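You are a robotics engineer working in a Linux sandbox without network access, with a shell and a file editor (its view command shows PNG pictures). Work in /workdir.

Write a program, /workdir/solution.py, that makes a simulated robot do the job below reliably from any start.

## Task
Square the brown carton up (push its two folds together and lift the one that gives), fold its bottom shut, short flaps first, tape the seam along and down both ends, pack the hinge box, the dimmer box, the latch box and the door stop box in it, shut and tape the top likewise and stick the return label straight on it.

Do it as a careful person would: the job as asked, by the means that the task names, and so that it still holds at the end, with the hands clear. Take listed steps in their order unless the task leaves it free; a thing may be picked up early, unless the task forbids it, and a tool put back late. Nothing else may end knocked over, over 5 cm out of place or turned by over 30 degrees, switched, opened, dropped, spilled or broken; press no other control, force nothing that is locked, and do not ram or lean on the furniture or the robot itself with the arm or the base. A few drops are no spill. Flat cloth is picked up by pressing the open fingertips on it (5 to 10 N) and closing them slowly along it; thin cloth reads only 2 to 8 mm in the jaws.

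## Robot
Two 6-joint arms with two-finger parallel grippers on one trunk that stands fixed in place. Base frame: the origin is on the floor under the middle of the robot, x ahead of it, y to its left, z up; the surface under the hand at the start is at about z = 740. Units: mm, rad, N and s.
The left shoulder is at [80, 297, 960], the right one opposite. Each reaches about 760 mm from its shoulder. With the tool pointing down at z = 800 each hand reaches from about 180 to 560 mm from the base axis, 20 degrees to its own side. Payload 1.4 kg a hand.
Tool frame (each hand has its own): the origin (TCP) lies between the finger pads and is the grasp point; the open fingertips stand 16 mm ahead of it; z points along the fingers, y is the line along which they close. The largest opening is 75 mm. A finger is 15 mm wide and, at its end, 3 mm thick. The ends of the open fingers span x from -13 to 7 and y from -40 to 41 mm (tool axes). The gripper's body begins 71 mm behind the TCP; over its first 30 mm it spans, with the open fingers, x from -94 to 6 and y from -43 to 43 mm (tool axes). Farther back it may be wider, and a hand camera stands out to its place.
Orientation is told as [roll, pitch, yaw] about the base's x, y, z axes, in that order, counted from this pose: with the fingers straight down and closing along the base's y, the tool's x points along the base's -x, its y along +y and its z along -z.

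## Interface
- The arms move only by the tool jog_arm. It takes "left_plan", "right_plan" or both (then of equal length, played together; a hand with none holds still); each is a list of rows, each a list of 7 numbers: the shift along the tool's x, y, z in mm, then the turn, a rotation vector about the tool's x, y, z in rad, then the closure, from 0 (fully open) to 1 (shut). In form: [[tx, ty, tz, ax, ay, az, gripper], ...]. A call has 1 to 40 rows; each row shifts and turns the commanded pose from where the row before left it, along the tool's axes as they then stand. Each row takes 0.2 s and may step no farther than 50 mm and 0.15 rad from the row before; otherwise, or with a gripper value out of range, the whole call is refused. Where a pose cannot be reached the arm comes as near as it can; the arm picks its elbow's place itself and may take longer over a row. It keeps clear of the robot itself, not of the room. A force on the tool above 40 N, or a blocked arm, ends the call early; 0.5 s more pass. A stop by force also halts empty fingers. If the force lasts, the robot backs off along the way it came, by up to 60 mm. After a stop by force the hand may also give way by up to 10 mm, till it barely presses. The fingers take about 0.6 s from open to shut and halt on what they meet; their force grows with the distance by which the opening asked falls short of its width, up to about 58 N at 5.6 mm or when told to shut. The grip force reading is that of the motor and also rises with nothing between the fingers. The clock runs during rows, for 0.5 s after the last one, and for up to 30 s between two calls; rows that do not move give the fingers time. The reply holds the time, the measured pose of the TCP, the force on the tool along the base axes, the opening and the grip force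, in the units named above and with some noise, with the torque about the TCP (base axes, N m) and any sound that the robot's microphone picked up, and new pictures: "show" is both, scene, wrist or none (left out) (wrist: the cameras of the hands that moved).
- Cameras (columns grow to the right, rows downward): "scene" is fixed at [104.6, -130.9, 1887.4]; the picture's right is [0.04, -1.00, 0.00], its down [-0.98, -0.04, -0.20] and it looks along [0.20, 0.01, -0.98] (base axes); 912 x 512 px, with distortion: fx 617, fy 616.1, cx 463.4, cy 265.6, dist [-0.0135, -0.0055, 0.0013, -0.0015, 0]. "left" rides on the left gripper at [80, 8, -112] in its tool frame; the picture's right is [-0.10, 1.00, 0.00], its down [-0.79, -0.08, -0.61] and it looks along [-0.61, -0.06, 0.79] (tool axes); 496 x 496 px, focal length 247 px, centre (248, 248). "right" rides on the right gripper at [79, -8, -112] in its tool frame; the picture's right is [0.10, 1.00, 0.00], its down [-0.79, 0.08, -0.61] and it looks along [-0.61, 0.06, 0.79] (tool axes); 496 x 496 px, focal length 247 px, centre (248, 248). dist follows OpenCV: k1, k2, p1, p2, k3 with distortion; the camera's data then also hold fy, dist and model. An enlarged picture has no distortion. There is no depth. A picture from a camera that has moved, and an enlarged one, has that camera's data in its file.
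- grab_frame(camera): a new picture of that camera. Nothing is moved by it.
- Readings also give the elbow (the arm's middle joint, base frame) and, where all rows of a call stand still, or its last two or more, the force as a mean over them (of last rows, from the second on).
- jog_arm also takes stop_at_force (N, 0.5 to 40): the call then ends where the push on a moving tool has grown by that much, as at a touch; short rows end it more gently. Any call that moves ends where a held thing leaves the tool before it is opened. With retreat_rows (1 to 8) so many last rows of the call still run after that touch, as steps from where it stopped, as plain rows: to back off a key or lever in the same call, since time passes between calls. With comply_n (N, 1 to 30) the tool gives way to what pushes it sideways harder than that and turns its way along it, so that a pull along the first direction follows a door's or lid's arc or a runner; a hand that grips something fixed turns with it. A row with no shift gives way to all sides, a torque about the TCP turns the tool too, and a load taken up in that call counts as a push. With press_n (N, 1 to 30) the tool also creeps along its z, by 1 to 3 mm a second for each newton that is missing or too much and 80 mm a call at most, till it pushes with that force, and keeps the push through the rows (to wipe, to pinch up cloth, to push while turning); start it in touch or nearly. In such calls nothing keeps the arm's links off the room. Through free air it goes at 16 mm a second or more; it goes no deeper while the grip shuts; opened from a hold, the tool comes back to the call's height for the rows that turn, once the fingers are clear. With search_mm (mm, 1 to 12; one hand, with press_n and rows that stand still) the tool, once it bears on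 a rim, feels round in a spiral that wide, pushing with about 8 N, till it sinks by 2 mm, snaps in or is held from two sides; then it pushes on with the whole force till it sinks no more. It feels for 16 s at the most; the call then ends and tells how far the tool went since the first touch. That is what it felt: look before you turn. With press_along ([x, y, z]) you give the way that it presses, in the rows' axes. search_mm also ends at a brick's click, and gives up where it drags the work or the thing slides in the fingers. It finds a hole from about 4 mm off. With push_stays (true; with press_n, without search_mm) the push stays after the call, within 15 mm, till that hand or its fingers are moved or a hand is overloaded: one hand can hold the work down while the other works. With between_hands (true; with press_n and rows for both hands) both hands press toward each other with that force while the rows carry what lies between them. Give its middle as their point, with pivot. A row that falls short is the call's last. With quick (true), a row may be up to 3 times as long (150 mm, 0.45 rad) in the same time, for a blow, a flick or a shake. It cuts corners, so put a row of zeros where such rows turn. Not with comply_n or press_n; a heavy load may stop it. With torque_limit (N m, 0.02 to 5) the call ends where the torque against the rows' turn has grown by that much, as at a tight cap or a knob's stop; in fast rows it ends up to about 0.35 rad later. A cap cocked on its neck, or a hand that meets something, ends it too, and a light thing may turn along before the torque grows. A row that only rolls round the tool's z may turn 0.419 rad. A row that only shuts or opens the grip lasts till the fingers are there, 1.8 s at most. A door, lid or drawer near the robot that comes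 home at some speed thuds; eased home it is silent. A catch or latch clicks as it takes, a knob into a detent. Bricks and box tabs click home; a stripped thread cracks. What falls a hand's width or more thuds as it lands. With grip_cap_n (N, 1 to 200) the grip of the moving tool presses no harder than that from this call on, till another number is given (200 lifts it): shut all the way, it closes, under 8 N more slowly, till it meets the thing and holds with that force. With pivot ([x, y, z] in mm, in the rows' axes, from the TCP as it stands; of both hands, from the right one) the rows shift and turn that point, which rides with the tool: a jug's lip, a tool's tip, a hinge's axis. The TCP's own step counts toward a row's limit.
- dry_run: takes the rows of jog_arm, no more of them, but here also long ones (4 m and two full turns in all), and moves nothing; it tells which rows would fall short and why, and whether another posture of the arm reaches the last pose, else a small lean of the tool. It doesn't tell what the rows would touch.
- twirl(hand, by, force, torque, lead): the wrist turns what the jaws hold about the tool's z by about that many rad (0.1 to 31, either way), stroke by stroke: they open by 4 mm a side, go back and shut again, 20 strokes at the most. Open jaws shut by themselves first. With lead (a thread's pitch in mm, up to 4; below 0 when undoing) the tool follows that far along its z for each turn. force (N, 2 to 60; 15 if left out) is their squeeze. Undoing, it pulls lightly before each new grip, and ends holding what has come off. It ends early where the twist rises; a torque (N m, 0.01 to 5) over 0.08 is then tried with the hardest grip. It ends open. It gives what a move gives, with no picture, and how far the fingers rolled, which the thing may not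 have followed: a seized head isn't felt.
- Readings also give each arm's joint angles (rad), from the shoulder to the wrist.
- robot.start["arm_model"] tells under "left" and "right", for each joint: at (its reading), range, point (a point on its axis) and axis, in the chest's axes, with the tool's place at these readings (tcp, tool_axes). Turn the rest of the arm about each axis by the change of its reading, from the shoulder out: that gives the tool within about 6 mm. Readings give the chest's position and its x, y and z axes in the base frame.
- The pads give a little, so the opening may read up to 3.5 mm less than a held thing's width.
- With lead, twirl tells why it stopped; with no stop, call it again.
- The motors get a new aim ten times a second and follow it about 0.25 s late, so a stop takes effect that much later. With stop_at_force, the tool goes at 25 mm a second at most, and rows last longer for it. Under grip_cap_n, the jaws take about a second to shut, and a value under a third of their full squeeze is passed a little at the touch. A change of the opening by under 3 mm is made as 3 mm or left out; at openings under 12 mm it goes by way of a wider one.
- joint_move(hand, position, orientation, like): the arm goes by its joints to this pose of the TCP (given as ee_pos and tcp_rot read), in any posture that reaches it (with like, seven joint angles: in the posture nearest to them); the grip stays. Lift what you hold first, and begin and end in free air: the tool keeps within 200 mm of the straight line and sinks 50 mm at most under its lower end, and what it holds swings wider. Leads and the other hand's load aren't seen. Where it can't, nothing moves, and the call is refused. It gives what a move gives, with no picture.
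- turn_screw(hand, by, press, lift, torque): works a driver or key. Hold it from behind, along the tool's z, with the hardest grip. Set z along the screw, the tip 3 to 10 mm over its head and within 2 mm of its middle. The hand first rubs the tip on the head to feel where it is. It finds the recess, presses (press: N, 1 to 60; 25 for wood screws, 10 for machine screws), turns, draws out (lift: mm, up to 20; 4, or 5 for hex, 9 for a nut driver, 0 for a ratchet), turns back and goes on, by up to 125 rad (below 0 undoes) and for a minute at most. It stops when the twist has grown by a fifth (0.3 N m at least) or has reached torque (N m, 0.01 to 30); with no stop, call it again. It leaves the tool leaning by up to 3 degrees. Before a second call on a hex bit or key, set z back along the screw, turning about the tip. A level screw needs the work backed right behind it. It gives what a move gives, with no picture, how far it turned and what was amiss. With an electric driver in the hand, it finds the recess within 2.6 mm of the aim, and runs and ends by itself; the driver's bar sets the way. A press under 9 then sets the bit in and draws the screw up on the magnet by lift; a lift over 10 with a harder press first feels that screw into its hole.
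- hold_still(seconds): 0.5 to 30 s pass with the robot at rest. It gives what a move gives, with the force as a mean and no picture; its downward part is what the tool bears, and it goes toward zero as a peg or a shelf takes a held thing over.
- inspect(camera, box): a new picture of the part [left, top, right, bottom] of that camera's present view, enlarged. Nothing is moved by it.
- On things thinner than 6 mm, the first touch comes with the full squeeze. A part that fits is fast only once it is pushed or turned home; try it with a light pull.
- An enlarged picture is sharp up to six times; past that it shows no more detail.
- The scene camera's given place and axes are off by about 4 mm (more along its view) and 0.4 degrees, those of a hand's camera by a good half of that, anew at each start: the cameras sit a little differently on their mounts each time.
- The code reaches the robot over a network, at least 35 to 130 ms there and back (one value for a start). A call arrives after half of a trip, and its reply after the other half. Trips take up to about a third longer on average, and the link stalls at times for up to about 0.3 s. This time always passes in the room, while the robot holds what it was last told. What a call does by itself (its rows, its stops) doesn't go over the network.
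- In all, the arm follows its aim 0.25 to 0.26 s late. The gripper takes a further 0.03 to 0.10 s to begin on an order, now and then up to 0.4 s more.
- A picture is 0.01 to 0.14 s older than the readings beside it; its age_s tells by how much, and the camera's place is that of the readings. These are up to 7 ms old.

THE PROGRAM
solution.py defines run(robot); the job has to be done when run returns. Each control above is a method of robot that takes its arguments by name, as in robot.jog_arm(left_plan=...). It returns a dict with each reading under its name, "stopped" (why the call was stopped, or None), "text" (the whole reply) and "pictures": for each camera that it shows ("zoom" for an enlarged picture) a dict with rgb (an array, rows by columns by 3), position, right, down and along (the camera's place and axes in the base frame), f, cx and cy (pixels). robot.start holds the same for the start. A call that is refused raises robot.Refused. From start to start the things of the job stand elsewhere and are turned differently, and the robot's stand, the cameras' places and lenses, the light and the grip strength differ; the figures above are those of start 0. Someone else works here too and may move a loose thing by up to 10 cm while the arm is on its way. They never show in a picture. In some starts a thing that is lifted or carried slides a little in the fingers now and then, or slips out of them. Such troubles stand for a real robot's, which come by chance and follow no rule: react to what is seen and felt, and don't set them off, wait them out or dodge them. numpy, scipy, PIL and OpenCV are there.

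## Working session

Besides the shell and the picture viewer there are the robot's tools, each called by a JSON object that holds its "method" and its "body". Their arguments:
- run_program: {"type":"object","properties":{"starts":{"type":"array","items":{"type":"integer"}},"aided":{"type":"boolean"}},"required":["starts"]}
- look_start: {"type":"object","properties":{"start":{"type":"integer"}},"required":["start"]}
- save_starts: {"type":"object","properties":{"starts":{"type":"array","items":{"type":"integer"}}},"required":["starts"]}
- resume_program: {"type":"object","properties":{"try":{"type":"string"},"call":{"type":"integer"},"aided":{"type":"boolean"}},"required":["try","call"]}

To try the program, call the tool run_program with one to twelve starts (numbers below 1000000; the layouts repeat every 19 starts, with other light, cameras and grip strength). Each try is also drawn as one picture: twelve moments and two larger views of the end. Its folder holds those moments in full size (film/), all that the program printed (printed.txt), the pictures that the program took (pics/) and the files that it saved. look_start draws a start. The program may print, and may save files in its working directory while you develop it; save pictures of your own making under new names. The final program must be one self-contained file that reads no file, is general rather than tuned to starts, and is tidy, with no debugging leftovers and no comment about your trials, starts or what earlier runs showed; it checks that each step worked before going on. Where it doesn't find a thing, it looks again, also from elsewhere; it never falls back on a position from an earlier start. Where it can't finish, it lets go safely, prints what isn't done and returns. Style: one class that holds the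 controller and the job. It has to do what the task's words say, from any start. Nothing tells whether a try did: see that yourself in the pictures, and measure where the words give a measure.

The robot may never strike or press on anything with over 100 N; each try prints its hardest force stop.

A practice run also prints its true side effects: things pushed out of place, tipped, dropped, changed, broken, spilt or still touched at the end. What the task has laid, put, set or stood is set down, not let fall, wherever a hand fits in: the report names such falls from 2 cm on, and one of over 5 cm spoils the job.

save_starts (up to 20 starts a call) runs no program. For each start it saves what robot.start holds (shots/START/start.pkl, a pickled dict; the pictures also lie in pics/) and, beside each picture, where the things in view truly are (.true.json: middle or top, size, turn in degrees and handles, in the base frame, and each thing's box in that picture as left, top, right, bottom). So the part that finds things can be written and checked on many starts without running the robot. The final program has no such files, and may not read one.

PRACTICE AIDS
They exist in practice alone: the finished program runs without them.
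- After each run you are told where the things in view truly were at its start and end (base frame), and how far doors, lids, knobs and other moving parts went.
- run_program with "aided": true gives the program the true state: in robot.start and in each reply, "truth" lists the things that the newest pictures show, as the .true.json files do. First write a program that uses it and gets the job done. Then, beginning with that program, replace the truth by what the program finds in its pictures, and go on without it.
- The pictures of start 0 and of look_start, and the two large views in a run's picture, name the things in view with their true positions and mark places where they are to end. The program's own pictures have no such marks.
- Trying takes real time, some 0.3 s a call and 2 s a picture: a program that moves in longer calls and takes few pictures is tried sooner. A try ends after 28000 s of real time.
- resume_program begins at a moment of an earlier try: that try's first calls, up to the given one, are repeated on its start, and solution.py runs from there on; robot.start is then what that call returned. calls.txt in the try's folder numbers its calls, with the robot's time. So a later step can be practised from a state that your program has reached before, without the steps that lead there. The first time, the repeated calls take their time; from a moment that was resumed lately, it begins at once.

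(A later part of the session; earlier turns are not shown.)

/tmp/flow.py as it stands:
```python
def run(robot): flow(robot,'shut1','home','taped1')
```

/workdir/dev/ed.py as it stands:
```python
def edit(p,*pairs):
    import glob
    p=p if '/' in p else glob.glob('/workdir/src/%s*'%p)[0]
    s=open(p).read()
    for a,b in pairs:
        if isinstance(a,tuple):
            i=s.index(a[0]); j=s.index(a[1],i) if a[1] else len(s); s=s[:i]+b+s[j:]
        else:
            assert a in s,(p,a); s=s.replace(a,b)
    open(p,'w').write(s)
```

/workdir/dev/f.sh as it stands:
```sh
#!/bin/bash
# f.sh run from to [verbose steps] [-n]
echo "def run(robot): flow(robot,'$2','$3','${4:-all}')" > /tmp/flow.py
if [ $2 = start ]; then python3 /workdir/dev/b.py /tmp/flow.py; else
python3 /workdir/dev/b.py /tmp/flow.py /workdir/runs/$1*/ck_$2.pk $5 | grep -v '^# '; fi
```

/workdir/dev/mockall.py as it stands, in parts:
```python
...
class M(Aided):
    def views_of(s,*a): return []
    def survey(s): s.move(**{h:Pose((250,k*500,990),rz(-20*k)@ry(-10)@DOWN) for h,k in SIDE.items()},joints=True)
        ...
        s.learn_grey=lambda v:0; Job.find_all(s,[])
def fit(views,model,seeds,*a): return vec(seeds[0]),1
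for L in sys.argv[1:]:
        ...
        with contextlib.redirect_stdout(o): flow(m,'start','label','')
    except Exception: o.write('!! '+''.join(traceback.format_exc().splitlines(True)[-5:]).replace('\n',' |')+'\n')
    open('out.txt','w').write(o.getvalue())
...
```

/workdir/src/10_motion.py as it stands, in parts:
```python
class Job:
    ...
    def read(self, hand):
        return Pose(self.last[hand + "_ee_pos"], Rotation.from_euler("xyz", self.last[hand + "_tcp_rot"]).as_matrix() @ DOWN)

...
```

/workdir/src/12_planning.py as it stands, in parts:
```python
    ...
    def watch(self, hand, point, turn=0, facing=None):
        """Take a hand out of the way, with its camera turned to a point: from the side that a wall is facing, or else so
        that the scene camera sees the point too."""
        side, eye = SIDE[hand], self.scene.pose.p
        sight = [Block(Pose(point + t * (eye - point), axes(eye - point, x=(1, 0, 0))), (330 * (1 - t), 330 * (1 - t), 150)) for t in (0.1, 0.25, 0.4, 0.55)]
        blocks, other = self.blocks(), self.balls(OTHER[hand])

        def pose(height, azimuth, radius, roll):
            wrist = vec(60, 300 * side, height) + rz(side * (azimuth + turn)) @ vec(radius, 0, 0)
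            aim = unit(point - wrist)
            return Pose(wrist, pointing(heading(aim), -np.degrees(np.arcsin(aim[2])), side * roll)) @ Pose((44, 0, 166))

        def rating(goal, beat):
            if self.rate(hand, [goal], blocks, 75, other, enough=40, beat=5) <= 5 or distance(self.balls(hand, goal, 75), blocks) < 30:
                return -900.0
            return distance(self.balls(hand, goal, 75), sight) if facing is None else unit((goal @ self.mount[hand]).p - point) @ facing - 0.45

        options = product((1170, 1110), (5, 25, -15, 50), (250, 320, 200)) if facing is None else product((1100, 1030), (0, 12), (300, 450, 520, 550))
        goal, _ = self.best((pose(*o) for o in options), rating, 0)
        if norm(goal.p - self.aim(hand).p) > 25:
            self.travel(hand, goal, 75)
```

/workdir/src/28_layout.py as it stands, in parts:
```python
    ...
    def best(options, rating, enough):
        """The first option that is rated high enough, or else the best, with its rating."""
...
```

```bash
cd /workdir && cat src/60_packing.py src/70_label.py src/80_job.py dev/x_flow.py dev/x_aided.py
```

```text
    # ---- the boxes

    def grasps(self, name, tilts=(-32, -40, -25), shifts=(0, -8, 8), leans=(0,)):
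        """Poses of the tool across a box, from its spot: by default those with which the hand fits into the carton."""
        length, _, height = self.shape[name].looks[0].size
        return [Pose(R=rz(turn)) @ Pose((shift, 0, max(20.5, height - 10) + abs(lean) / 4), rx(lean) @ pointing(0, 90 + tilt))
                for lean, shift, tilt, turn in product(leans, shifts, tilts, (0, 180)) if abs(shift) < length / 2 - 13]

    def best_grasp(self, name, spot, grasps):
        blocks, opening = self.blocks("table", name), self.shape[name].width + 14
        return self.best(grasps, lambda grasp, beat: self.rate("left", [spot @ grasp + up * UP for up in (0, 30, 65)], blocks, opening,
                                                               beat=max(beat, -3)), 5)

    def rake(self, name):
        """Draw a box that is out of reach nearer, with the fingertips over its far edge."""
        box = self.things[name][0]
        outward = unit((box.pose.p - SHOULDER) * (1, 1, 0))
        across = box.pose.R[:, 1] * np.sign(box.pose.R[:, 1] @ outward)
        edge = box.pose.p + across * box.size[1] / 2 + UP * box.size[2] / 2

        def way(over, dip, roll):
            R = pointing(heading(outward + across), dip, roll)
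            hook = Pose(edge + R[:, 2] * (over - 16) + UP * 6 / cos(dip), R)
            return [hook + 25 * UP, hook, hook - 100 * unit(outward + across)]

        above, hook, drawn = way(*self.choose("left", way, product((16, 10), (55, 45, 38, 32), (0, 45, -45, 90, -90)), self.blocks(name), 0,
                                              touching=30, enough=4, what="the " + name))
        self.travel("left", above, 0)
        self.go("left", [hook, hook.pushing(-2 * UP), drawn.pushing(-2 * UP - outward), drawn + 40 * UP], speed=45)
        self.put(name, self.spots[name] + (drawn.p - hook.p))

    def shift_box(self, name):
        """Move a box out of the carton's way, to a place from where it can be packed."""
        grasp, room = self.best_grasp(name, self.spots[name],
                                      self.grasps(name, (-15, -30, 0, -42, 15, -52, 30), (0, 12, -12, 21, -21, 28, -28), (0, 14, -14)))
        if room < 1:
            return self.rake(name)
        balls, blocks, packing = self.shape[name].balls, self.blocks("table", name) + self.zone, self.grasps(name, shifts=(0,))

        def rating(place, beat):
            worst = min((distance(placed(place, balls), blocks) - 20) / 3, self.on_table(place.p) - 30)
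            for grasps in ([grasp], packing):
                if worst > max(beat, 0):
                    worst = min(worst, self.best_grasp(name, place, grasps)[1])
            return worst

        turn = heading(grasp.R[:, 1]) - 90
        places = [Pose(SHOULDER + rz(azimuth) @ vec(radius, 0, 0), rz(azimuth - turn + skew)) for skew, radius, azimuth in
                  product((0, 40, -40, 80, -80), (380, 350, 410, 320, 440, 290, 470, 500, 530), sorted(range(-20, 61, 4), key=lambda a: abs(a - 15)))]
        place, room = self.best(places, rating, 5)
        self.note("shift", name, place.p, place.yaw(), room)
        self.need(room > 0, "there is no free place for the %s" % name)
        if self.take("left", name, grasp):
            self.set_down("left", place)
            self.find(name)

    def in_carton(self, point):
        carton = self.carton
        return bool(carton and carton.height == Carton.ON_BOTTOM and (abs(carton.pose.inv()(point)) < Carton.HALF)[:2].all())

    def far_end(self):
        """The end of the carton away from the left shoulder: only there has the hand room to set a box down."""
        return -np.sign(self.carton.spot.inv()(SHOULDER)[1])

    def way_in(self):
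        """The way of the held box down between the flaps, to a corner at the far end."""
        name, carton, end, hold = self.carried["left"], self.carton, self.far_end(), self.hold["left"]
        length, width, _ = self.shape[name].looks[0].size
        blocks = carton.blocks()[:8] + self.blocks("table", "carton")

        def way(pitch, inner, gap, lean, side):
            R = ry(-side * lean) @ rx(end * pitch) @ rz(90 + 90 * end - heading(hold.R[:, 1]))
            place = Pose((side * (width / 2 + gap), end * (length / 2 + inner), 2 * Carton.BOARD + (width * sin(lean) + length * abs(sin(pitch))) / 2), R)
            return [carton.spot @ (place + (-side * inward, 0, up)) for inward, up in ((20, 200), (14, 130), (2, 50), (0, 14), (0, 0))]

        def rating(option, beat):
            places = way(*option)[::-1]
            room = distance(placed(places[0], self.shape[name].balls), blocks) - 7
            return room if room <= beat else min(room, self.rate("left", [p @ hold for p in places], blocks, width + 3, beat=beat))

        option, room = self.best(product((0, 7, -7, 14, -14), (8, 13, 4), (12, 17, 7, 2), (6, 11, 0), (1, -1)), rating, 5)
        self.note("way", name, option, room)
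        self.need(room > -7, "there is no room for the %s in the carton" % name)
        return way(*option)

    def loose(self):
        """The boxes that are not packed, the nearest first."""
        return sorted((name for name in BOXES if not self.in_carton(self.spots[name].p)), key=lambda name: norm(self.spots[name].p - SHOULDER))

    def packed(self):
        return [name for name in BOXES if name not in self.loose()]

    def put_carton(self, carton):
        """Note where the carton is, with the boxes in it."""
        for name in self.packed():
            self.put(name, carton.spot @ self.carton.spot.inv() @ self.spots[name])
        self.carton = carton

    def look_in(self):
        """See from above how the boxes lie in the carton."""
        def over(dip):
            return [self.carton.spot @ tip_at((-10, 0, 220), pointing(90 * self.far_end(), dip))]

        self.travel("left", *over(*self.choose("left", over, product((85, 78, 70, 60)), self.blocks(), 75, enough=3, what="a look")), 75)
        views = self.views_of(self.carton.pose.p, 260)
        self.find_carton(views)
        for name in self.packed():
            if not self.search(name, views, self.spots[name].p, 0):
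                self.find(name)

    def turn_carton(self, spot):
        self.take_ends(spot, ["left"])
        self.let_go("left")
        self.look_in()

    def pack_next(self):
        """Take the next step of packing: two boxes go in at one end, then the carton is turned for the other two."""
        self.find_carton()
        if sum(self.carton.spot.inv()(self.spots[name].p)[1] * self.far_end() > 0 for name in self.packed()) > 1:
            return self.turn_carton(self.pack_spots[int(self.far_end() < 0)])
        for name in self.loose():
            grasp, room = self.best_grasp(name, self.spots[name], self.grasps(name))
            if room > 0:
                if self.take("left", name, grasp):
                    self.set_down("left")
                    self.look_in()
                return
        self.shift_box(self.loose()[0])

    # ---- the label

    @staticmethod
    def hanging(place, bend):
        """The label, from where it is pinched: flat in its first third, and bending down from there."""
        parts, edge = [], place @ Pose((-5, 0, 0))
        for turn in (0, bend, bend / 4):
            edge = edge @ Pose(R=ry(turn)) @ Pose((38, 0, 0))
            parts.append(Block(edge @ Pose((-19, 0, 0)), (38, 76, 0.6), "white"))
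        return parts

    def label_place(self):
        """The middle of the near flap."""
        return self.carton.pose @ Pose((-43, 0, Carton.HALF[2]), rz(-90))

    def stick_label(self):
        """Take the label by its free end, lay it on the near flap from the other end on, and press it down with the left hand."""
        top, blocks = self.label_place(), self.blocks("label") + self.things["label"][1:]

        def picking(hold, dip):
            pinch = self.spots["label"] @ LABEL.pose @ Pose((-52, 0, 2), ry(dip))
            return [(pinch @ hold).ahead(-38), pinch @ hold, pinch @ hold + self.spots["label"].R @ vec(-25, 0, 75)]

        def laying(hold, dip):
            heights = (95, 66, 52, 38, 25, 33 * sin(dip))
            return [top @ Pose((57 - np.sqrt(108 ** 2 - min(up, 60) ** 2), 0, up), ry(dip)) @ hold for up in heights]

        def pressing(bearing, dip, roll, x=36, up=3):
            return tip_at(top(x, 0, up), pointing(bearing, dip, roll))

        def plan(bearing, roll):
            hold = Pose(R=pointing(bearing, 0, roll))
            found = [self.best(dips, lambda dip, beat: self.rate("right", way(hold, dip), blocks, 24, touching=45, beat=beat), 5)
                     for way, dips in ((picking, (20, 26, 32, 40, 48, 56)), (laying, (20, 26, 32, 40)))]
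            other, around = self.balls("right", laying(hold, found[1][0])[-1], 24), self.blocks("carton")
            found.append(self.best(product((-50, -20, -80, 10), (50, 65, 38), (0, 90, -90)),
                                   lambda style, beat: self.rate("left", [pressing(*style), pressing(*style, 50, 60)], around, 0, other, beat=beat), 8))
            return hold, *zip(*found)

        plans = (plan(*option) for option in product((15, 0, 25, -15, 35), (90, -90)))
        (hold, (steep, dip, style), rooms), room = self.best(plans, lambda plan, _: min(plan[2]), 5)
        self.note("label", steep, dip, style, rooms)
        self.need(room > -3, "the hands have no room for the label")
        before = picking(hold, steep)[0]
        self.travel("right", before, 24)
        self.need(self.find("label") < 12, "the label was moved")
        self.travel("right", before, 24)
        _, pinch, lifted = picking(hold, steep)
        self.settle(within=1.5, right=pinch)
        self.jaws("right", 0, grip_cap_n=200)
        self.go("right", lifted, speed=40)
        self.note("lifted")
        self.held["right"] = placed(hold.inv(), chain((30, 0, 0, 30), (80, 0, -15, 38), 3))
        self.travel("right", laying(hold, dip)[0] + 25 * UP, speed=150)
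        self.settle(within=1.5, right=laying(hold, dip)[0])
        tool, views = self.at("right"), self.screened(self.views_of(top(0, 0, 50), 130))
        x, score = fit(views, lambda x: self.hanging(tool @ hold.inv() @ Pose((*x[:2], 0), rz(x[2])), x[3]), [(0, 0, 0, 18)], (5, 5, 6, 12), 16)
        self.note("hanging", x, score * 100)
        self.held["right"] = None
        self.need(score > 0.2, "the label is not seen in the hand")
        way = laying(Pose((*x[:2], 0), rz(x[2])).inv() @ hold, dip)
        trim = self.settle(within=1.2, right=way[0])["right"]
        self.travel("left", pressing(*style, 75, 70), 0)
        for pose in way[1:]:
            self.go("right", pose + trim, speed=30, rest=1)
            self.note("lay")
        self.go("left", pressing(*style, 36, 15), speed=60)
        self.dab(pressing(*style))
        self.jaws("right", 10)
        self.note("opened")
        back = top.R @ vec(-45, 0, 3)
        self.go("right", [way[-1] + back, way[-1] + back + 60 * UP], speed=40)
        self.note("away")
        self.watch("right", top.p)
        for x in (0, -38):
            self.go("left", [self.aim("left").ahead(0) + 22 * UP, pressing(*style, x, 25)], speed=60)
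            self.dab(pressing(*style, x))
        self.go("left", [self.aim("left").ahead(0), self.raised("left", 50)], speed=60)

    def dab(self, pose):
        self.go("left", [pose, pose.pushing(-9 * UP, pose(0, 0, 16))], speed=50, rest=4)
        self.note("dab")

    def labelled(self):
        """Whether the label is seen lying straight on the carton."""
        self.see_carton()
        top = self.label_place()
        x, score = fit(self.screened(self.views_of(top.p, 150)), lambda x: [Block(top @ Pose((*x[:2], 0.5), rz(x[2])), LABEL.size, "white")],
                       [(0, 0, 0)], (20, 20, 15))
        self.note("labelled", x, score * 100)
        if score > 0.4 and abs(x[2]) > 8:
            print("The label lies %.0f degrees askew." % abs(x[2]))
        return score > 0.4

    # ---- the job

    def get_ready(self):
        """Find everything, and move boxes out of the carton's way."""
        def in_the_way():
            return [name for name in self.loose() if distance(self.things[name][0].balls(), self.zone) < 12]

        self.find_all(self.survey())
        self.plan_spots()
        self.repeat(lambda: self.shift_box(in_the_way()[0]), lambda: not in_the_way(), "making room", ["left"], 10)

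    def open_carton(self):
        self.repeat(self.square_up, lambda: self.see_carton().square > 68, "squaring the carton up")

    def set_upright(self, spot, height):
        self.repeat(lambda: self.stand_up(spot, height), lambda: self.see_carton().height, "standing the carton up")

    def bottom_up(self):
        self.rest = self.gun_rest()
        self.move_gun(self.rest, Gun.FOREHAND)
        self.set_upright(Pose(self.fold_spot.p, self.carton.spot.R), Carton.ON_FLAPS)

    def close(self):
        self.repeat(self.seal, self.taped, "shutting and taping", tries=4)

    def turn_over(self):
        self.repeat(lambda: self.topple(self.pack_spots[0] @ Pose((35, 0, 0))), lambda: not self.see_carton().height, "laying the carton over")
        self.set_upright(self.pack_spots[0], Carton.ON_BOTTOM)

    def pack(self):
        self.repeat(self.pack_next, lambda: not self.loose(), "packing", ["left"], 20)
        self.repeat(lambda: self.turn_carton(self.pack_spots[0]), lambda: self.carton.spot.off(self.pack_spots[0], 100) < 45,
                    "turning the carton back", ["left"])

    def label(self):
        self.repeat(self.stick_label, self.labelled, "sticking the label on", tries=3)

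    def put_gun_back(self):
        self.move_gun(self.homes["gun"], Gun.FOREHAND)
        self.watch("right", self.carton.pose.p)

    def stages(self):
        return [("finding the things", self.get_ready), ("squaring the carton up", self.open_carton), ("standing it bottom up", self.bottom_up),
                ("shutting and taping the bottom", self.close), ("turning it over", self.turn_over), ("packing the boxes", self.pack),
                ("shutting and taping the top", self.close), ("putting the tape gun back", self.put_gun_back),
                ("sticking the label on", self.label)]
KEYS='start cal sq stand taped0 up packed taped1 home label'.split()
def flow(robot,a,b,verbose='all'):
    s=Aided(robot); S=dict(zip(KEYS[1:],[f for _,f in s.stages()]))
    s.shape={n:next(x for x in SHAPES[n] if (x.looks[0].size==s.shape[n].looks[0].size).all()) for n in s.shape}
    try:
        for k in KEYS[KEYS.index(a)+1:KEYS.index(b)+1]:
            s.verbose=verbose=='all' or k in verbose.split(); S[k](); s.check(k,True); s.note('STAGE '+k)
        print('DONE',b,'#%d'%s.robot.n)
    except Exception as e:
        if MOCK: raise
        print('FAILED in',k,'#%d'%s.robot.n,repr(e),[(f.name,f.lineno) for f in traceback.extract_tb(e.__traceback__)][2:7])
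    return s
class Aided(Dev):
    flipped=property(lambda s:s.carton.lower.min()>80)
    def look(s,*a):
        v=Dev.look(s,*a); s.seen={**getattr(s,'seen',{}),**{t['name'].replace('brown carton ',''):t for t in v.truth or []}}; return v
    def play(s,*a,**k): s.seen={}; return Dev.play(s,*a,**k)
    def true_carton(s,T):
        c=s.carton; K={'left':0,'right':1,'back':3 if s.flipped else 2,'front':2 if s.flipped else 3}; T=dict(T); up,lo=c.upper.copy(),c.lower.copy(); sq=c.square
        if 'brown carton' in T: T['front wall']=T['brown carton']
        for n,t in T.items():
            w=n.split()
            if n in('left wall','right wall','back wall'): sq=t['now'] if (w[0]!='back')!=s.flipped else 180-t['now']
            if w[-1]=='flap': (up if (w[1]=='bottom')!=s.flipped else lo)[K[w[0]]]=t['now']
        def res(x):
            m=Carton(spot_at(*x),c.height,sq,up,lo); r=[(x[2]-c.spot.yaw())*.01]
            for n,t in T.items():
                w=n.split()
                if w[-1]=='wall': r+=list(m.wall(K[w[0]])[0].p-t['centre'])
                if w[-1]=='flap': r+=list(m.flap(K[w[0]],1 if (w[1]=='bottom')!=s.flipped else -1)(0,0,42.5)-t['centre'])
            return r
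        o=least_squares(res,[*c.spot.p[:2],c.spot.yaw()]); return Carton(spot_at(*o.x),c.height,sq,up,lo),np.abs(o.fun).max()
    def find_carton(s,*a,**k):
        if MOCK: return 0
        s.check('c%03d'%s.robot.n,True)
        try: return Job.find_carton(s,*a,**k)
        finally:
            e=s.carton; o=' carton #%d %s sq%d sc%d'%(s.robot.n,I([*e.spot.p[:2],e.spot.yaw()]),e.square,s.noted[-1])
            if s.seen:
                c,bad=s.true_carton(s.seen); d=c.spot.inv()@e.spot; o+=' err%s %s %s%s'%(I([*d.p[:2],d.yaw(),e.square-c.square]),I(c.upper),I(c.lower),' BAD%d'%bad if bad>5 else '')
                if bad>5 or c.spot.off(e.spot,100)>11: print(o)
            open('notes.txt','a').write('#%d'%s.robot.n+o+'\n')
    def find(s,n):
        if MOCK: return 0
        d=Job.find(s,n)
        if d>8: P(' ',n,'moved',d,'#%d'%s.robot.n)
        return d
    def search(s,n,views,*a):
        if MOCK: return True
        r=Job.search(s,n,views,*a); T={t['name'].replace('brown carton ',''):t for v in views for t in v.truth or []}; sc=s.noted[-1]; t=None
        if n=='gun' and 'red tape gun' in T: t=gun_frame(T)@Gun.LYING.inv()
        if n in BOXES and n in T: t=Pose(T[n]['centre'],rz(T[n]['yaw']))
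        e=r and t and np.r_[(s.spots[n].p-t.p)[:2],wrap(s.spots[n].yaw()-t.yaw(),180)]
        if not r or sc<42 or (t and abs(e).max()>7): print('  search #%d'%s.robot.n,n,r,'sc%d'%sc,I(e) if r and t else '')
        return r
    def taped(s): return Job.taped(s) if not MOCK else (Job.taped(s),s.carton.upper.min()>85)[1]
    def labelled(s): return Job.labelled(s) if not MOCK else s.attempt>0
    def find_all(s,views): Job.find_all(s,views); s.check('found',True)
    def plan_spots(s): Job.plan_spots(s); s.note('spots',*[I([*p.p[:2],p.yaw()]) for p in (s.fold_spot,s.tape_spot,s.pack_spots[0])])
    def still_holds(s,h): return s.carried[h] if MOCK else Job.still_holds(s,h)
    def find_held(s,h):
        if MOCK: return
        s.check('g%03d'%s.robot.n,True)
        try: Job.find_held(s,h)
        finally:
            if abs(s.noted[1]).max()>9 or s.noted[2]<40: P('  held #%d'%s.robot.n,s.carried[h],*s.noted[1:])
```

```bash
cd /workdir && cat dev/harness.py dev/lib.py dev/b.py dev/mock.py
```

```text
import contextlib,json,pickle,base64,zlib,time,traceback
from PIL import Image
np.set_printoptions(precision=1,suppress=True,linewidth=200)
MOCK=False
class Counter:
    def __init__(s,robot,n): s.__dict__.update(r=robot,n=n,start=robot.start,Refused=robot.Refused,truth=robot.start.get('truth'),log=open('log.txt','w'))
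    def __getattr__(s,k):
        f=getattr(s.r,k)
        def g(**kw):
            r=f(**kw); s.n+=1
            if r.get('truth'): s.truth=r['truth']
            s.log.write('#%d %s %s | %s\n'%(s.n,k,{a:(len(b) if a.endswith('plan') else b) for a,b in kw.items()},r['text'].replace('\n',' ')[:1500])); s.log.flush()
            if r.get('stopped'): print('  [%d] STOP'%s.n,r['stopped'][:90])
            if 'out of reach' in r['text']: print('  [%d] SHORT'%s.n,r['text'].split('out of reach')[1][:140])
            return r
        return g
def P(*a): print(*[np.round(v,1) if isinstance(v,(float,np.floating)) else v for v in a])
def I(v): return '('+','.join('%d'%round(x) for x in v)+')'
class Dev(Job):
    def __init__(s,robot):
        s.views=0
        if STATE:
            d=pickle.loads(zlib.decompress(base64.b64decode(STATE)))
            s.__dict__.update(dec(d)); s.robot=Counter(robot,s.ncall); s.last=dict(s.last,**{k:v for k,v in robot.start.items() if k.startswith(('left_','right_','time'))})
            if 'goal' not in s.__dict__: s.goal={h:s.corrected(h,s.sent[h]) for h in HANDS}; s.load={h:None for h in HANDS}
            if 'things' not in s.__dict__: s.things={}; s.carton=None; s.held={h:None for h in HANDS}
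            if 'scene' not in s.__dict__: s.scene=s.scene0; s.lens={h:View(h,dict(rgb=np.zeros((496,496,3)),right=(1,0,0),down=(0,1,0),along=(0,0,1),position=(0,0,0),f=247,cx=248,cy=248)) for h in HANDS}
            if 'extra' not in s.__dict__: s.extra={h:np.zeros(3) for h in HANDS}; s.point={h:vec(0,0,16) for h in HANDS}
        else: Job.__init__(s,Counter(robot,0))
    def check(s,name,quiet=False):
        s.ncall=s.robot.n; d={k:v for k,v in s.__dict__.items() if k not in('robot','seen')}
        d['last']={k:v for k,v in s.last.items() if k not in('pictures','truth')}
        pickle.dump(enc(d),open('ck_%s.pk'%name,'wb'))
        if not quiet: print('CK',name,'call',s.robot.n,'t=%.0f'%s.last['time'])
    def look(s,camera,box=None):
        v=Job.look(s,camera,box); v.call=s.robot.n; v.arms={h:(s.at(h),s.width(h)) for h in HANDS}
        pickle.dump(enc({k:x for k,x in v.__dict__.items() if k!='rgb'}),open('v%03d.pk'%s.robot.n,'wb')); cv2.imwrite('v%03d.png'%s.robot.n,v.rgb[...,::-1])
        pickle.dump(s.robot.truth,open('t%03d.pk'%s.robot.n,'wb')); v.truth=s.robot.truth
        return v
    def snap(s,name,cam='scene',at=None,r=260):
        box=None
        if at is not None:
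            v=s.scene if cam=='scene' else s.look(cam); u=v.project(vec(at)); k=r*v.f[0]/norm(vec(at)-v.pose.p); h=vec(k*v.size[0]/v.size[1],k); h=h/max(1,(2*h/v.size).max())
            u=np.clip(u,h,v.size-h); box=[*(u-h),*(u+h)]
        v=s.look(cam,box); Image.fromarray(v.rgb).save(name+'.png'); return v
    def note(s,*a):
        s.noted=a
        with open('notes.txt','a') as f, contextlib.redirect_stdout(f):
            s.rep('#%d '%s.robot.n+' '.join(str(np.round(v,1) if not isinstance(v,str) else v) for v in a),end='')
            if getattr(s,'verbose',0) and a[0] not in('search','carton','held','tint') and s.carton: s.snap('n%03d'%s.robot.n,at=s.carton.pose.p); s.ang()
            else: print()
    def choose(s,hand,make,options,blocks,*a,**k):
        t=time.time(); options=list(options); least=k.pop('least',0); o=Job.choose(s,hand,make,options,blocks,*a,least=-999,**k); kk={x:y for x,y in k.items() if x!='what'}; r=s.rate(hand,make(*o),blocks,*a,**kk)
        if r<k.get('enough',15)-3 or MOCK: print('#' if r>=least else '!!',hand,k.get('what'),[round(float(v)) if np.isscalar(v) and not isinstance(v,str) else '.' for v in o],'%.0f (%.1fs)'%(r,time.time()-t))
        if r<least and not MOCK: raise Failed('no room for %s'%k.get('what'))
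        return o
    def need(s,*a):
        if not a[0]: s.note('TROUBLE '+a[1]); print('  [%d] %s'%(s.robot.n,a[1]) if not MOCK else '!! '+a[1] if 'room' in a[1] or 'free' in a[1] else '#')
        if not MOCK: Job.need(*a)
    def T(s): return {t['name'].replace('brown carton ',''):t for t in s.robot.truth or []}
    def ang(s,tag=''):
        T=s.T(); c=T.get('brown carton',{})
        print('  ',tag,' '.join('%s=%d'%(''.join(w[0] for w in k.replace('back','B').split()),t['now']) for k,t in sorted(T.items()) if 'now' in t and abs(t['now'])>2 and k not in('back wall',) and not(k=='right wall' and 'left wall' in T)),I(c.get('centre',[])),c.get('yaw'))
    def rep(s,tag='',hs=HANDS,end='\n'):
        o='%s'%tag
        for h in hs:
            a,c=s.at(h),s.aim(h); o+=' |%s e%s P%s w%.0f'%(h[0],I(a(s.point[h])-c(s.point[h])),I(c.push[:3]),s.width(h))
        print(o,end=end)
    def play(s,plans,**o):
        for h,pl in plans.items():
            m=min(s.room(h,p) for p,g in pl)
            if m<0: print('  !! room',h,round(m,1),'call',s.robot.n+1)
            if m<-8 and not MOCK: raise Failed('out of reach')
        r=Job.play(s,plans,**o)
        with open('k.txt','a') as f:
            for h in plans: f.write(json.dumps([s.robot.n,h,list(inverse(h,s.sent[h])[0]),list(inverse(h,s.read(h))[0]),s.last[h+'_force'],s.last[h+'_ft_torque']])+'\n')
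        return r
def enc(o):
    if isinstance(o,Pose): return ('POSE',o.p,o.R,o.push)
    if isinstance(o,(Block,Carton,Shape)): return ('OBJ',type(o).__name__,enc(o.__dict__))
    if isinstance(o,View): return ('VIEW',enc({k:v for k,v in o.__dict__.items() if k not in('rgb','maps','grid','depth','arm_depth')}))
    if isinstance(o,dict): return {k:enc(v) for k,v in o.items()}
    if isinstance(o,(list,tuple)): return type(o)(enc(v) for v in o)
    return o
def dec(o):
    if isinstance(o,tuple) and o and isinstance(o[0],str) and o[0]=='OBJ':
        v=object.__new__(globals()[o[1]]); v.__dict__.update(dec(o[2])); return v
    if isinstance(o,tuple) and o and isinstance(o[0],str) and o[0]=='POSE': return Pose(*o[1:])
    if isinstance(o,tuple) and o and isinstance(o[0],str) and o[0]=='VIEW':
        v=View.__new__(View); v.__dict__.update(dec(o[1])); return v
    if isinstance(o,dict): return {k:dec(v) for k,v in o.items()}
    if isinstance(o,(list,tuple)): return type(o)(dec(v) for v in o)
    return o
import glob,sys,json
exec(''.join(open(f).read() for f in sorted(glob.glob('/workdir/src/[0-8]*.py')))+open('/workdir/dev/harness.py').read())
def loadview(run,n):
    v=View.__new__(View); v.__dict__.update(dec(pickle.load(open(f'/workdir/runs/{run}/v{n:03d}.pk','rb')))); v.rgb=cv2.imread(f'/workdir/runs/{run}/v{n:03d}.png')[...,::-1].copy(); return v
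def loadtruth(run,n): return {t['name'].replace('brown carton ',''):t for t in pickle.load(open(f'/workdir/runs/{run}/t{n:03d}.pk','rb')) or []}
def viewlist(run): return sorted(int(f.split('/v')[-1][:-3]) for f in glob.glob(f'/workdir/runs/{run}/v[0-9]*.pk'))
def loadjob(run,ck):
    j=Job.__new__(Job); j.__dict__.update(dec(pickle.load(open(f'/workdir/runs/{run}/ck_{ck}.pk','rb')))); return j
def alltruth(s):
    T={}
    for c in ('scene','left','right'):
        for t in json.load(open(f'/workdir/shots/{s%19}/pics/000_{c}.true.json'))['things']: T[t['name'].replace('brown carton ','')]=t
    return T
def poly(im,v,Pts,col=(0,255,255),closed=True,k=1):
    Pts=vec(Pts)
    if closed: Pts=np.vstack([Pts,Pts[:1]])
    for a,b in zip(Pts[:-1],Pts[1:]):
        Q=a+(b-a)*np.linspace(0,1,12)[:,None]; Q=Q[(Q-v.pose.p)@v.pose.R[:,2]>10]
        if len(Q)>1: cv2.polylines(im,[np.round((v.project(Q)*k-.5)*16).astype(np.int32)],False,col,1,cv2.LINE_AA,4)
def rect(v,o,ex,ey,xr,yr,sc,grid=None):
    X,Y=np.meshgrid(np.arange(xr[0],xr[1],1/sc),np.arange(yr[1],yr[0],-1/sc))
    im=v.sample(v.project(vec(o)+X[...,None]*vec(ex)+Y[...,None]*vec(ey)),v.rgb)
    if grid:
        g=im.copy()
        for x in range(int(np.ceil(xr[0]/grid)*grid),int(xr[1]),grid):
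            u=int((x-xr[0])*sc); cv2.line(g,(u,0),(u,g.shape[0]),(0,255,255),1); cv2.putText(im,str(x),(u+2,12),0,.35,(255,255,0),1)
        for y in range(int(np.ceil(yr[0]/grid)*grid),int(yr[1]),grid):
            w=int((yr[1]-y)*sc); cv2.line(g,(0,w),(g.shape[1],w),(0,255,255),1); cv2.putText(im,str(y),(2,w-2),0,.35,(255,255,0),1)
        im=cv2.addWeighted(im,.75,g,.25,0)
    return im
def save(im,f='/tmp/m.png'): Image.fromarray(im).save(f)
def tile(ims,cols,w=None):
    if w: ims=[cv2.resize(i,(w,int(i.shape[0]*w/i.shape[1])),interpolation=cv2.INTER_AREA) for i in ims]
    h=max(i.shape[0] for i in ims);w=max(i.shape[1] for i in ims)
    ims=[np.pad(i,((0,h-i.shape[0]),(0,w-i.shape[1]),(0,0))) for i in ims]; ims+=[ims[0]*0]*(-len(ims)%cols)
    save(np.vstack([np.hstack(ims[i:i+cols]) for i in range(0,len(ims),cols)]))
exec(open('/workdir/dev/x_common.py').read())
def draw(im,v,parts,col=(0,255,255),k=1):
    e=edge_points(parts); P_=np.einsum("nij,nj->ni", vec([b.pose.R for b in parts])[e[0]], e[1]) + vec([b.pose.p for b in parts])[e[0]]
    for u in v.project(P_[v.outline(parts,e,3)[0]]): cv2.circle(im,tuple(np.int32((u*k-.5)*16).tolist()),24,col,-1,cv2.LINE_AA,4)
def fixview(j,v):
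    for k in 'balls grey grid arm_depth depth'.split(): setattr(v,k,None)
    v.maps={}
    if not hasattr(v,'strain'): v.strain=.5+(norm(j.goal[v.name].push[:3])/5 if v.name!='scene' else 0)
    if getattr(v,'hands',None) is None: v.hands={h:(forward(h,inverse(h,p)[0]-j.offset[h]*(v.call>24)),w) for h,(p,w) in v.arms.items()}
    return j.place_view(v)
def surveyed(run):
    j=loadjob(run,'cal'); j.things={}; j.carton=None; j.grey={}; j.held={h:None for h in HANDS}
    V=[loadview(run,n) for n in viewlist(run) if n<=j.ncall]
    for v in V:
        if not hasattr(v,'arms'):
            L=[l for l in open(f'/workdir/runs/{run}/log.txt') if 'left_ee_pos' in l and int(l.split()[0][1:])<=v.call]
            if L:
                g=lambda k:json.loads(re.search(k+r': (\[[^]]*\])',L[-1])[1]); v.arms={h:(Pose(g(h+'_ee_pos'),Rotation.from_euler('xyz',g(h+'_tcp_rot')).as_matrix()@DOWN),0) for h in HANDS}
    V=[fixview(j,v) for v in V if hasattr(v,'arms')]; j.learn_grey(V); return j,V
def show(v,parts,reach=3,H=496):
    k=H/v.rgb.shape[0]; im=cv2.resize(v.rgb,None,fx=k,fy=k)
    e=edge_points(parts); P_=np.einsum("nij,nj->ni", vec([b.pose.R for b in parts])[e[0]], e[1]) + vec([b.pose.p for b in parts])[e[0]]
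    i,out,end,clear,filled=v.outline(parts,e,reach)
    for u,c,f in zip(v.project(P_[i]),clear,filled): cv2.circle(im,tuple(np.int32((u*k-.5)*16).tolist()),32,(0,255,0) if c>.5 else (0,120,255) if f>.5 else (255,0,0),-1,cv2.LINE_AA,4)
    return im
def getviews(j,run,a,b): return [fixview(j,loadview(run,n)) for n in viewlist(run) if a<=n<=b]
#!/usr/bin/env python3
"""b.py exp.py [checkpoint.pk]  -> /workdir/solution.py (dev build)"""
import sys,glob,base64,zlib,ast,pickle
src=''.join(open(f).read() for f in sorted(glob.glob('/workdir/src/[0-8]*.py')))
st=base64.b64encode(zlib.compress(open(sys.argv[2],'rb').read())).decode() if len(sys.argv)>2 else ''
out=src+open('/workdir/dev/harness.py').read()+open('/workdir/dev/x_common.py').read()+open('/workdir/dev/x_aided.py').read()+open('/workdir/dev/x_flow.py').read()+'STATE=%r\n'%st+open(sys.argv[1]).read()
ast.parse(out); open('/workdir/solution.py','w').write(out)
if st: print('resume at call',pickle.load(open(sys.argv[2],'rb'))['ncall'])
if st and '-n' not in sys.argv:
    import subprocess; sys.stdout.flush(); subprocess.run(['python3','/workdir/dev/mock.py']+sys.argv[2:])
"""kinematic dry run of solution.py: mock.py checkpoint"""
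import sys,os,glob,pickle,io,contextlib,traceback
ck=os.path.abspath(sys.argv[1]); os.makedirs('/tmp/mock',exist_ok=True); os.chdir('/tmp/mock')
exec(open('/workdir/solution.py').read())
d=dec(pickle.load(open(ck,'rb'))); truth={}
for f in sorted(glob.glob(os.path.dirname(ck)+'/t[0-9]*.pk')):
    if int(f.split('/t')[-1][:-3])<=d['ncall']: truth.update({t['name']:t for t in pickle.load(open(f,'rb')) or []})
st=pickle.load(open('/workdir/shots/%d/start.pkl'%(int(os.path.dirname(ck).split('start')[-1])%19),'rb'))
class Mock:
    Refused=ValueError
    def __init__(s): s.pose=dict(d['sent']); s.state=dict(d['last'],truth=list(truth.values()),stopped=None,text=''); s.start=dict(s.state)
    def jog_arm(s,**k):
        for h in HANDS:
            for r in k.get(h+'_plan',[]): s.pose[h]=s.pose[h]@Pose(r[:3],rot(r[3:6])); s.state[h+'_grip_width']=max(3,75*(1-r[6]))
            s.state[h+'_ee_pos']=list(s.pose[h].p); s.state[h+'_tcp_rot']=list(Rotation.from_matrix(s.pose[h].R@DOWN).as_euler('xyz'))
        s.state['time']+=.5+.2*max(len(k.get(h+'_plan',[])) for h in HANDS); return dict(s.state)
    def hold_still(s,**k): return dict(s.state)
    def grab_frame(s,camera): return dict(text='',pictures={camera:st['pictures'][camera]})
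    def inspect(s,camera,box): return dict(text='',pictures={'zoom':st['pictures'][camera]})
o=io.StringIO(); m=Mock(); MOCK=True
try:
    with contextlib.redirect_stdout(o): run(m)
except Exception: print(''.join(traceback.format_exc().splitlines(True)[-12:]))
print(''.join(l for l in o.getvalue().splitlines(True) if '!!' in l or l.startswith('#') or '-v' in sys.argv),end='')
print('mock: %.0f s'%(m.state['time']-m.start['time']))
```

```bash
cd /workdir && cat > /tmp/e.py <<'E'
exec(open('/workdir/dev/ed.py').read())
edit('12',("""        options = product((1170, 1110), (5, 25, -15, 50), (250, 320, 200)) if facing is None else product((1100, 1030), (0, 12), (300, 450, 520, 550))
        goal, _ = self.best((pose(*o) for o in options), rating, 0)
""","""        places = ((1170, 1110), (5, 25, -15, 50), (250, 320, 200)) if facing is None else ((1100, 1030), (0, 12), (300, 450, 520, 550))
        goal, _ = self.best((pose(*o) for o in product(*places, (0, 45, -45))), rating, 0)
"""))
E
python3 /tmp/e.py; sed -i 's/    def views_of(s,\*a): return \[\]/    def views_of(s,*a): return []\n    def snap(s,*a,**k): pass/' dev/mockall.py; time python3 dev/mockall.py 8
```

```text
== 8 4 s, cpu 0 []
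!!   File "<string>", line 4, in look |  File "<string>", line 2020, in look |  File "<string>", line 856, in look |  File "<string>", line 1992, in __getattr__ |AttributeError: 'Mock' object has no attribute 'grab_frame' |
real	0m0.801s
user	0m0.664s
sys	0m0.140s
```

```bash
cd /workdir && sed -i 's/splitlines(True)\[-5:\]/splitlines(True)[-9:]/' dev/mockall.py; python3 dev/mockall.py 8; cat dev/x_common.py
```

```text
== 8 4 s, cpu 0 []
!!                                         ~~~~^^^^^^^^^^^^^^^^^^^^^^ |  File "<string>", line 7, in flow |  File "<string>", line 1945, in get_ready |  File "<string>", line 966, in survey |  File "<string>", line 4, in look |  File "<string>", line 2020, in look |  File "<string>", line 856, in look |  File "<string>", line 1992, in __getattr__ |AttributeError: 'Mock' object has no attribute 'grab_frame' |
def flat_frame(T):
    ins=T['inside']; C=rz(ins['yaw']+90); return Pose(vec(*ins['top'][:2],740)+C@vec(44.5,0,0),C)
def tip(P,R): return Pose(P,R).ahead(-16)
def front_frame(T):
    c=T['brown carton']; return Pose(vec(*c['centre'][:2],740),rz(c['yaw']+90))
def gun_frame(T):
    g=T['red tape gun']; return Pose(g['centre'],rz(g['yaw']))@Pose((141,-44,0))
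def lookat(s,h,cam,at,up=(0,0,1)):
    z=unit(vec(at)-vec(cam)); R=axes(z,y=-vec(up)); return Pose(cam,R)@s.mount[h].inv()
def gunR(psi,phi):
    d=vec(cos(psi),sin(psi),0); z=vec(0,0,1)
    u=-z*cos(phi)-d*sin(phi); v=-d*cos(phi)+z*sin(phi)
    return np.column_stack([u,v,np.cross(u,v)])
def clamp(h,K,pitch,gap=0,f=0,t=30):
    s=SIDE[h]; e=vec(cos(pitch),0,-sin(pitch)); n=vec(0,-s,0)
    R=axes(n*cos(t)+e*sin(t),x=n); c=-n*(123.4+gap)
    return (K@Pose(c-R@vec(7,0,16),R)).pushing(K.R@n*f,K(c))
def true_things(s):
    T=s.T()
    for n,t in T.items():
        if n.endswith('box') or n in('red tape gun',): s.things[n]=[Block(Pose(t['centre'],rz(t['yaw'])),t['size'])]
    if 'return label' in T:
        t=T['return label']; s.things['feeder']=[Block(Pose(t['centre'],rz(t['yaw']+90))@Pose((15,0,-37)),(145,120,76))]
    s.things['card']=[Block(Pose((675,42,873),ry(25)),(10,420,300))]
def true_carton(T):
    g=lambda n:vec(T[n]['centre'])
    return Carton(front_frame(T)@Pose((0,-87*cos(T['left wall']['now']),1.75+87*sin(T['left wall']['now'])),ry(-90)),T['left wall']['now'])
import itertools
def standing(s):
    T={}
    for cam in ('scene','left','right'):
        s.look(cam); T.update(s.T())
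        if all(k in T for k in ('left wall','right wall','brown carton','back wall')): break
    g=lambda n:vec(T[n]['centre'])
    if 'left wall' in T and 'right wall' in T: y=g('left wall')-g('right wall'); c=(g('left wall')+g('right wall'))/2; yaw=wrap(heading(y)-90,180)
    else: c=(g('brown carton')+g('back wall'))/2; yaw=wrap(T['brown carton']['yaw']+90,180)
    sq=T['left wall']['now'] if 'left wall' in T else 180-T['back wall']['now']
    s.carton.pose=Pose(c,rz(yaw)); s.carton.square=sq; return s.carton
def tool(h,yaw,pitch,lean,spin):
    k=SIDE[h]; return rz(-k*yaw)@ry(-pitch)@rx(-k*lean)@DOWN@rz(k*spin)
def true_gun(s):
    for cam in ('scene','right','left'):
        s.look(cam)
        if 'red tape gun' in s.T() and not MOCK: s.gun=gun_frame(s.T()); P('gun',s.gun.p,s.gun.yaw()); break
    s.things.pop('red tape gun',None); s.things['gun']=Gun.blocks(s.gun)
def watch(s,h,at,cams,avoid=None):
    def mk(c,a):
        z=unit(vec(at)-vec(c)); return [Pose(c,axes(z,x=(0,0,1))@rz(a))@s.mount[h].inv()]
    o=s.choose(h,mk,product(cams,range(0,360,20)),s.blocks(),75,avoid,enough=10,what='watch'); s.travel(h,mk(*o)[0],75)
```

```bash
cd /workdir && sed -i 's/^def fit(views,model/Aided=M\ndef fit(views,model/' dev/mockall.py; sed -i 's/splitlines(True)\[-9:\]/splitlines(True)[-5:]/' dev/mockall.py; time python3 dev/mockall.py 8
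```

```text
== 8 777 s, cpu 18 ['spots (425,5,22) (455,-20,57) (405,85,18)', 'rest [ 340. -300.  740.] 50.0 15.0', 'label 26 32 [-50  65 -90] [5.9 7.7 3.2]']
real	0m19.314s
user	0m17.767s
sys	0m0.103s
```

```bash
cd /workdir && dev/f.sh 0 start label "label taped1"
```

```text
(no output)
```

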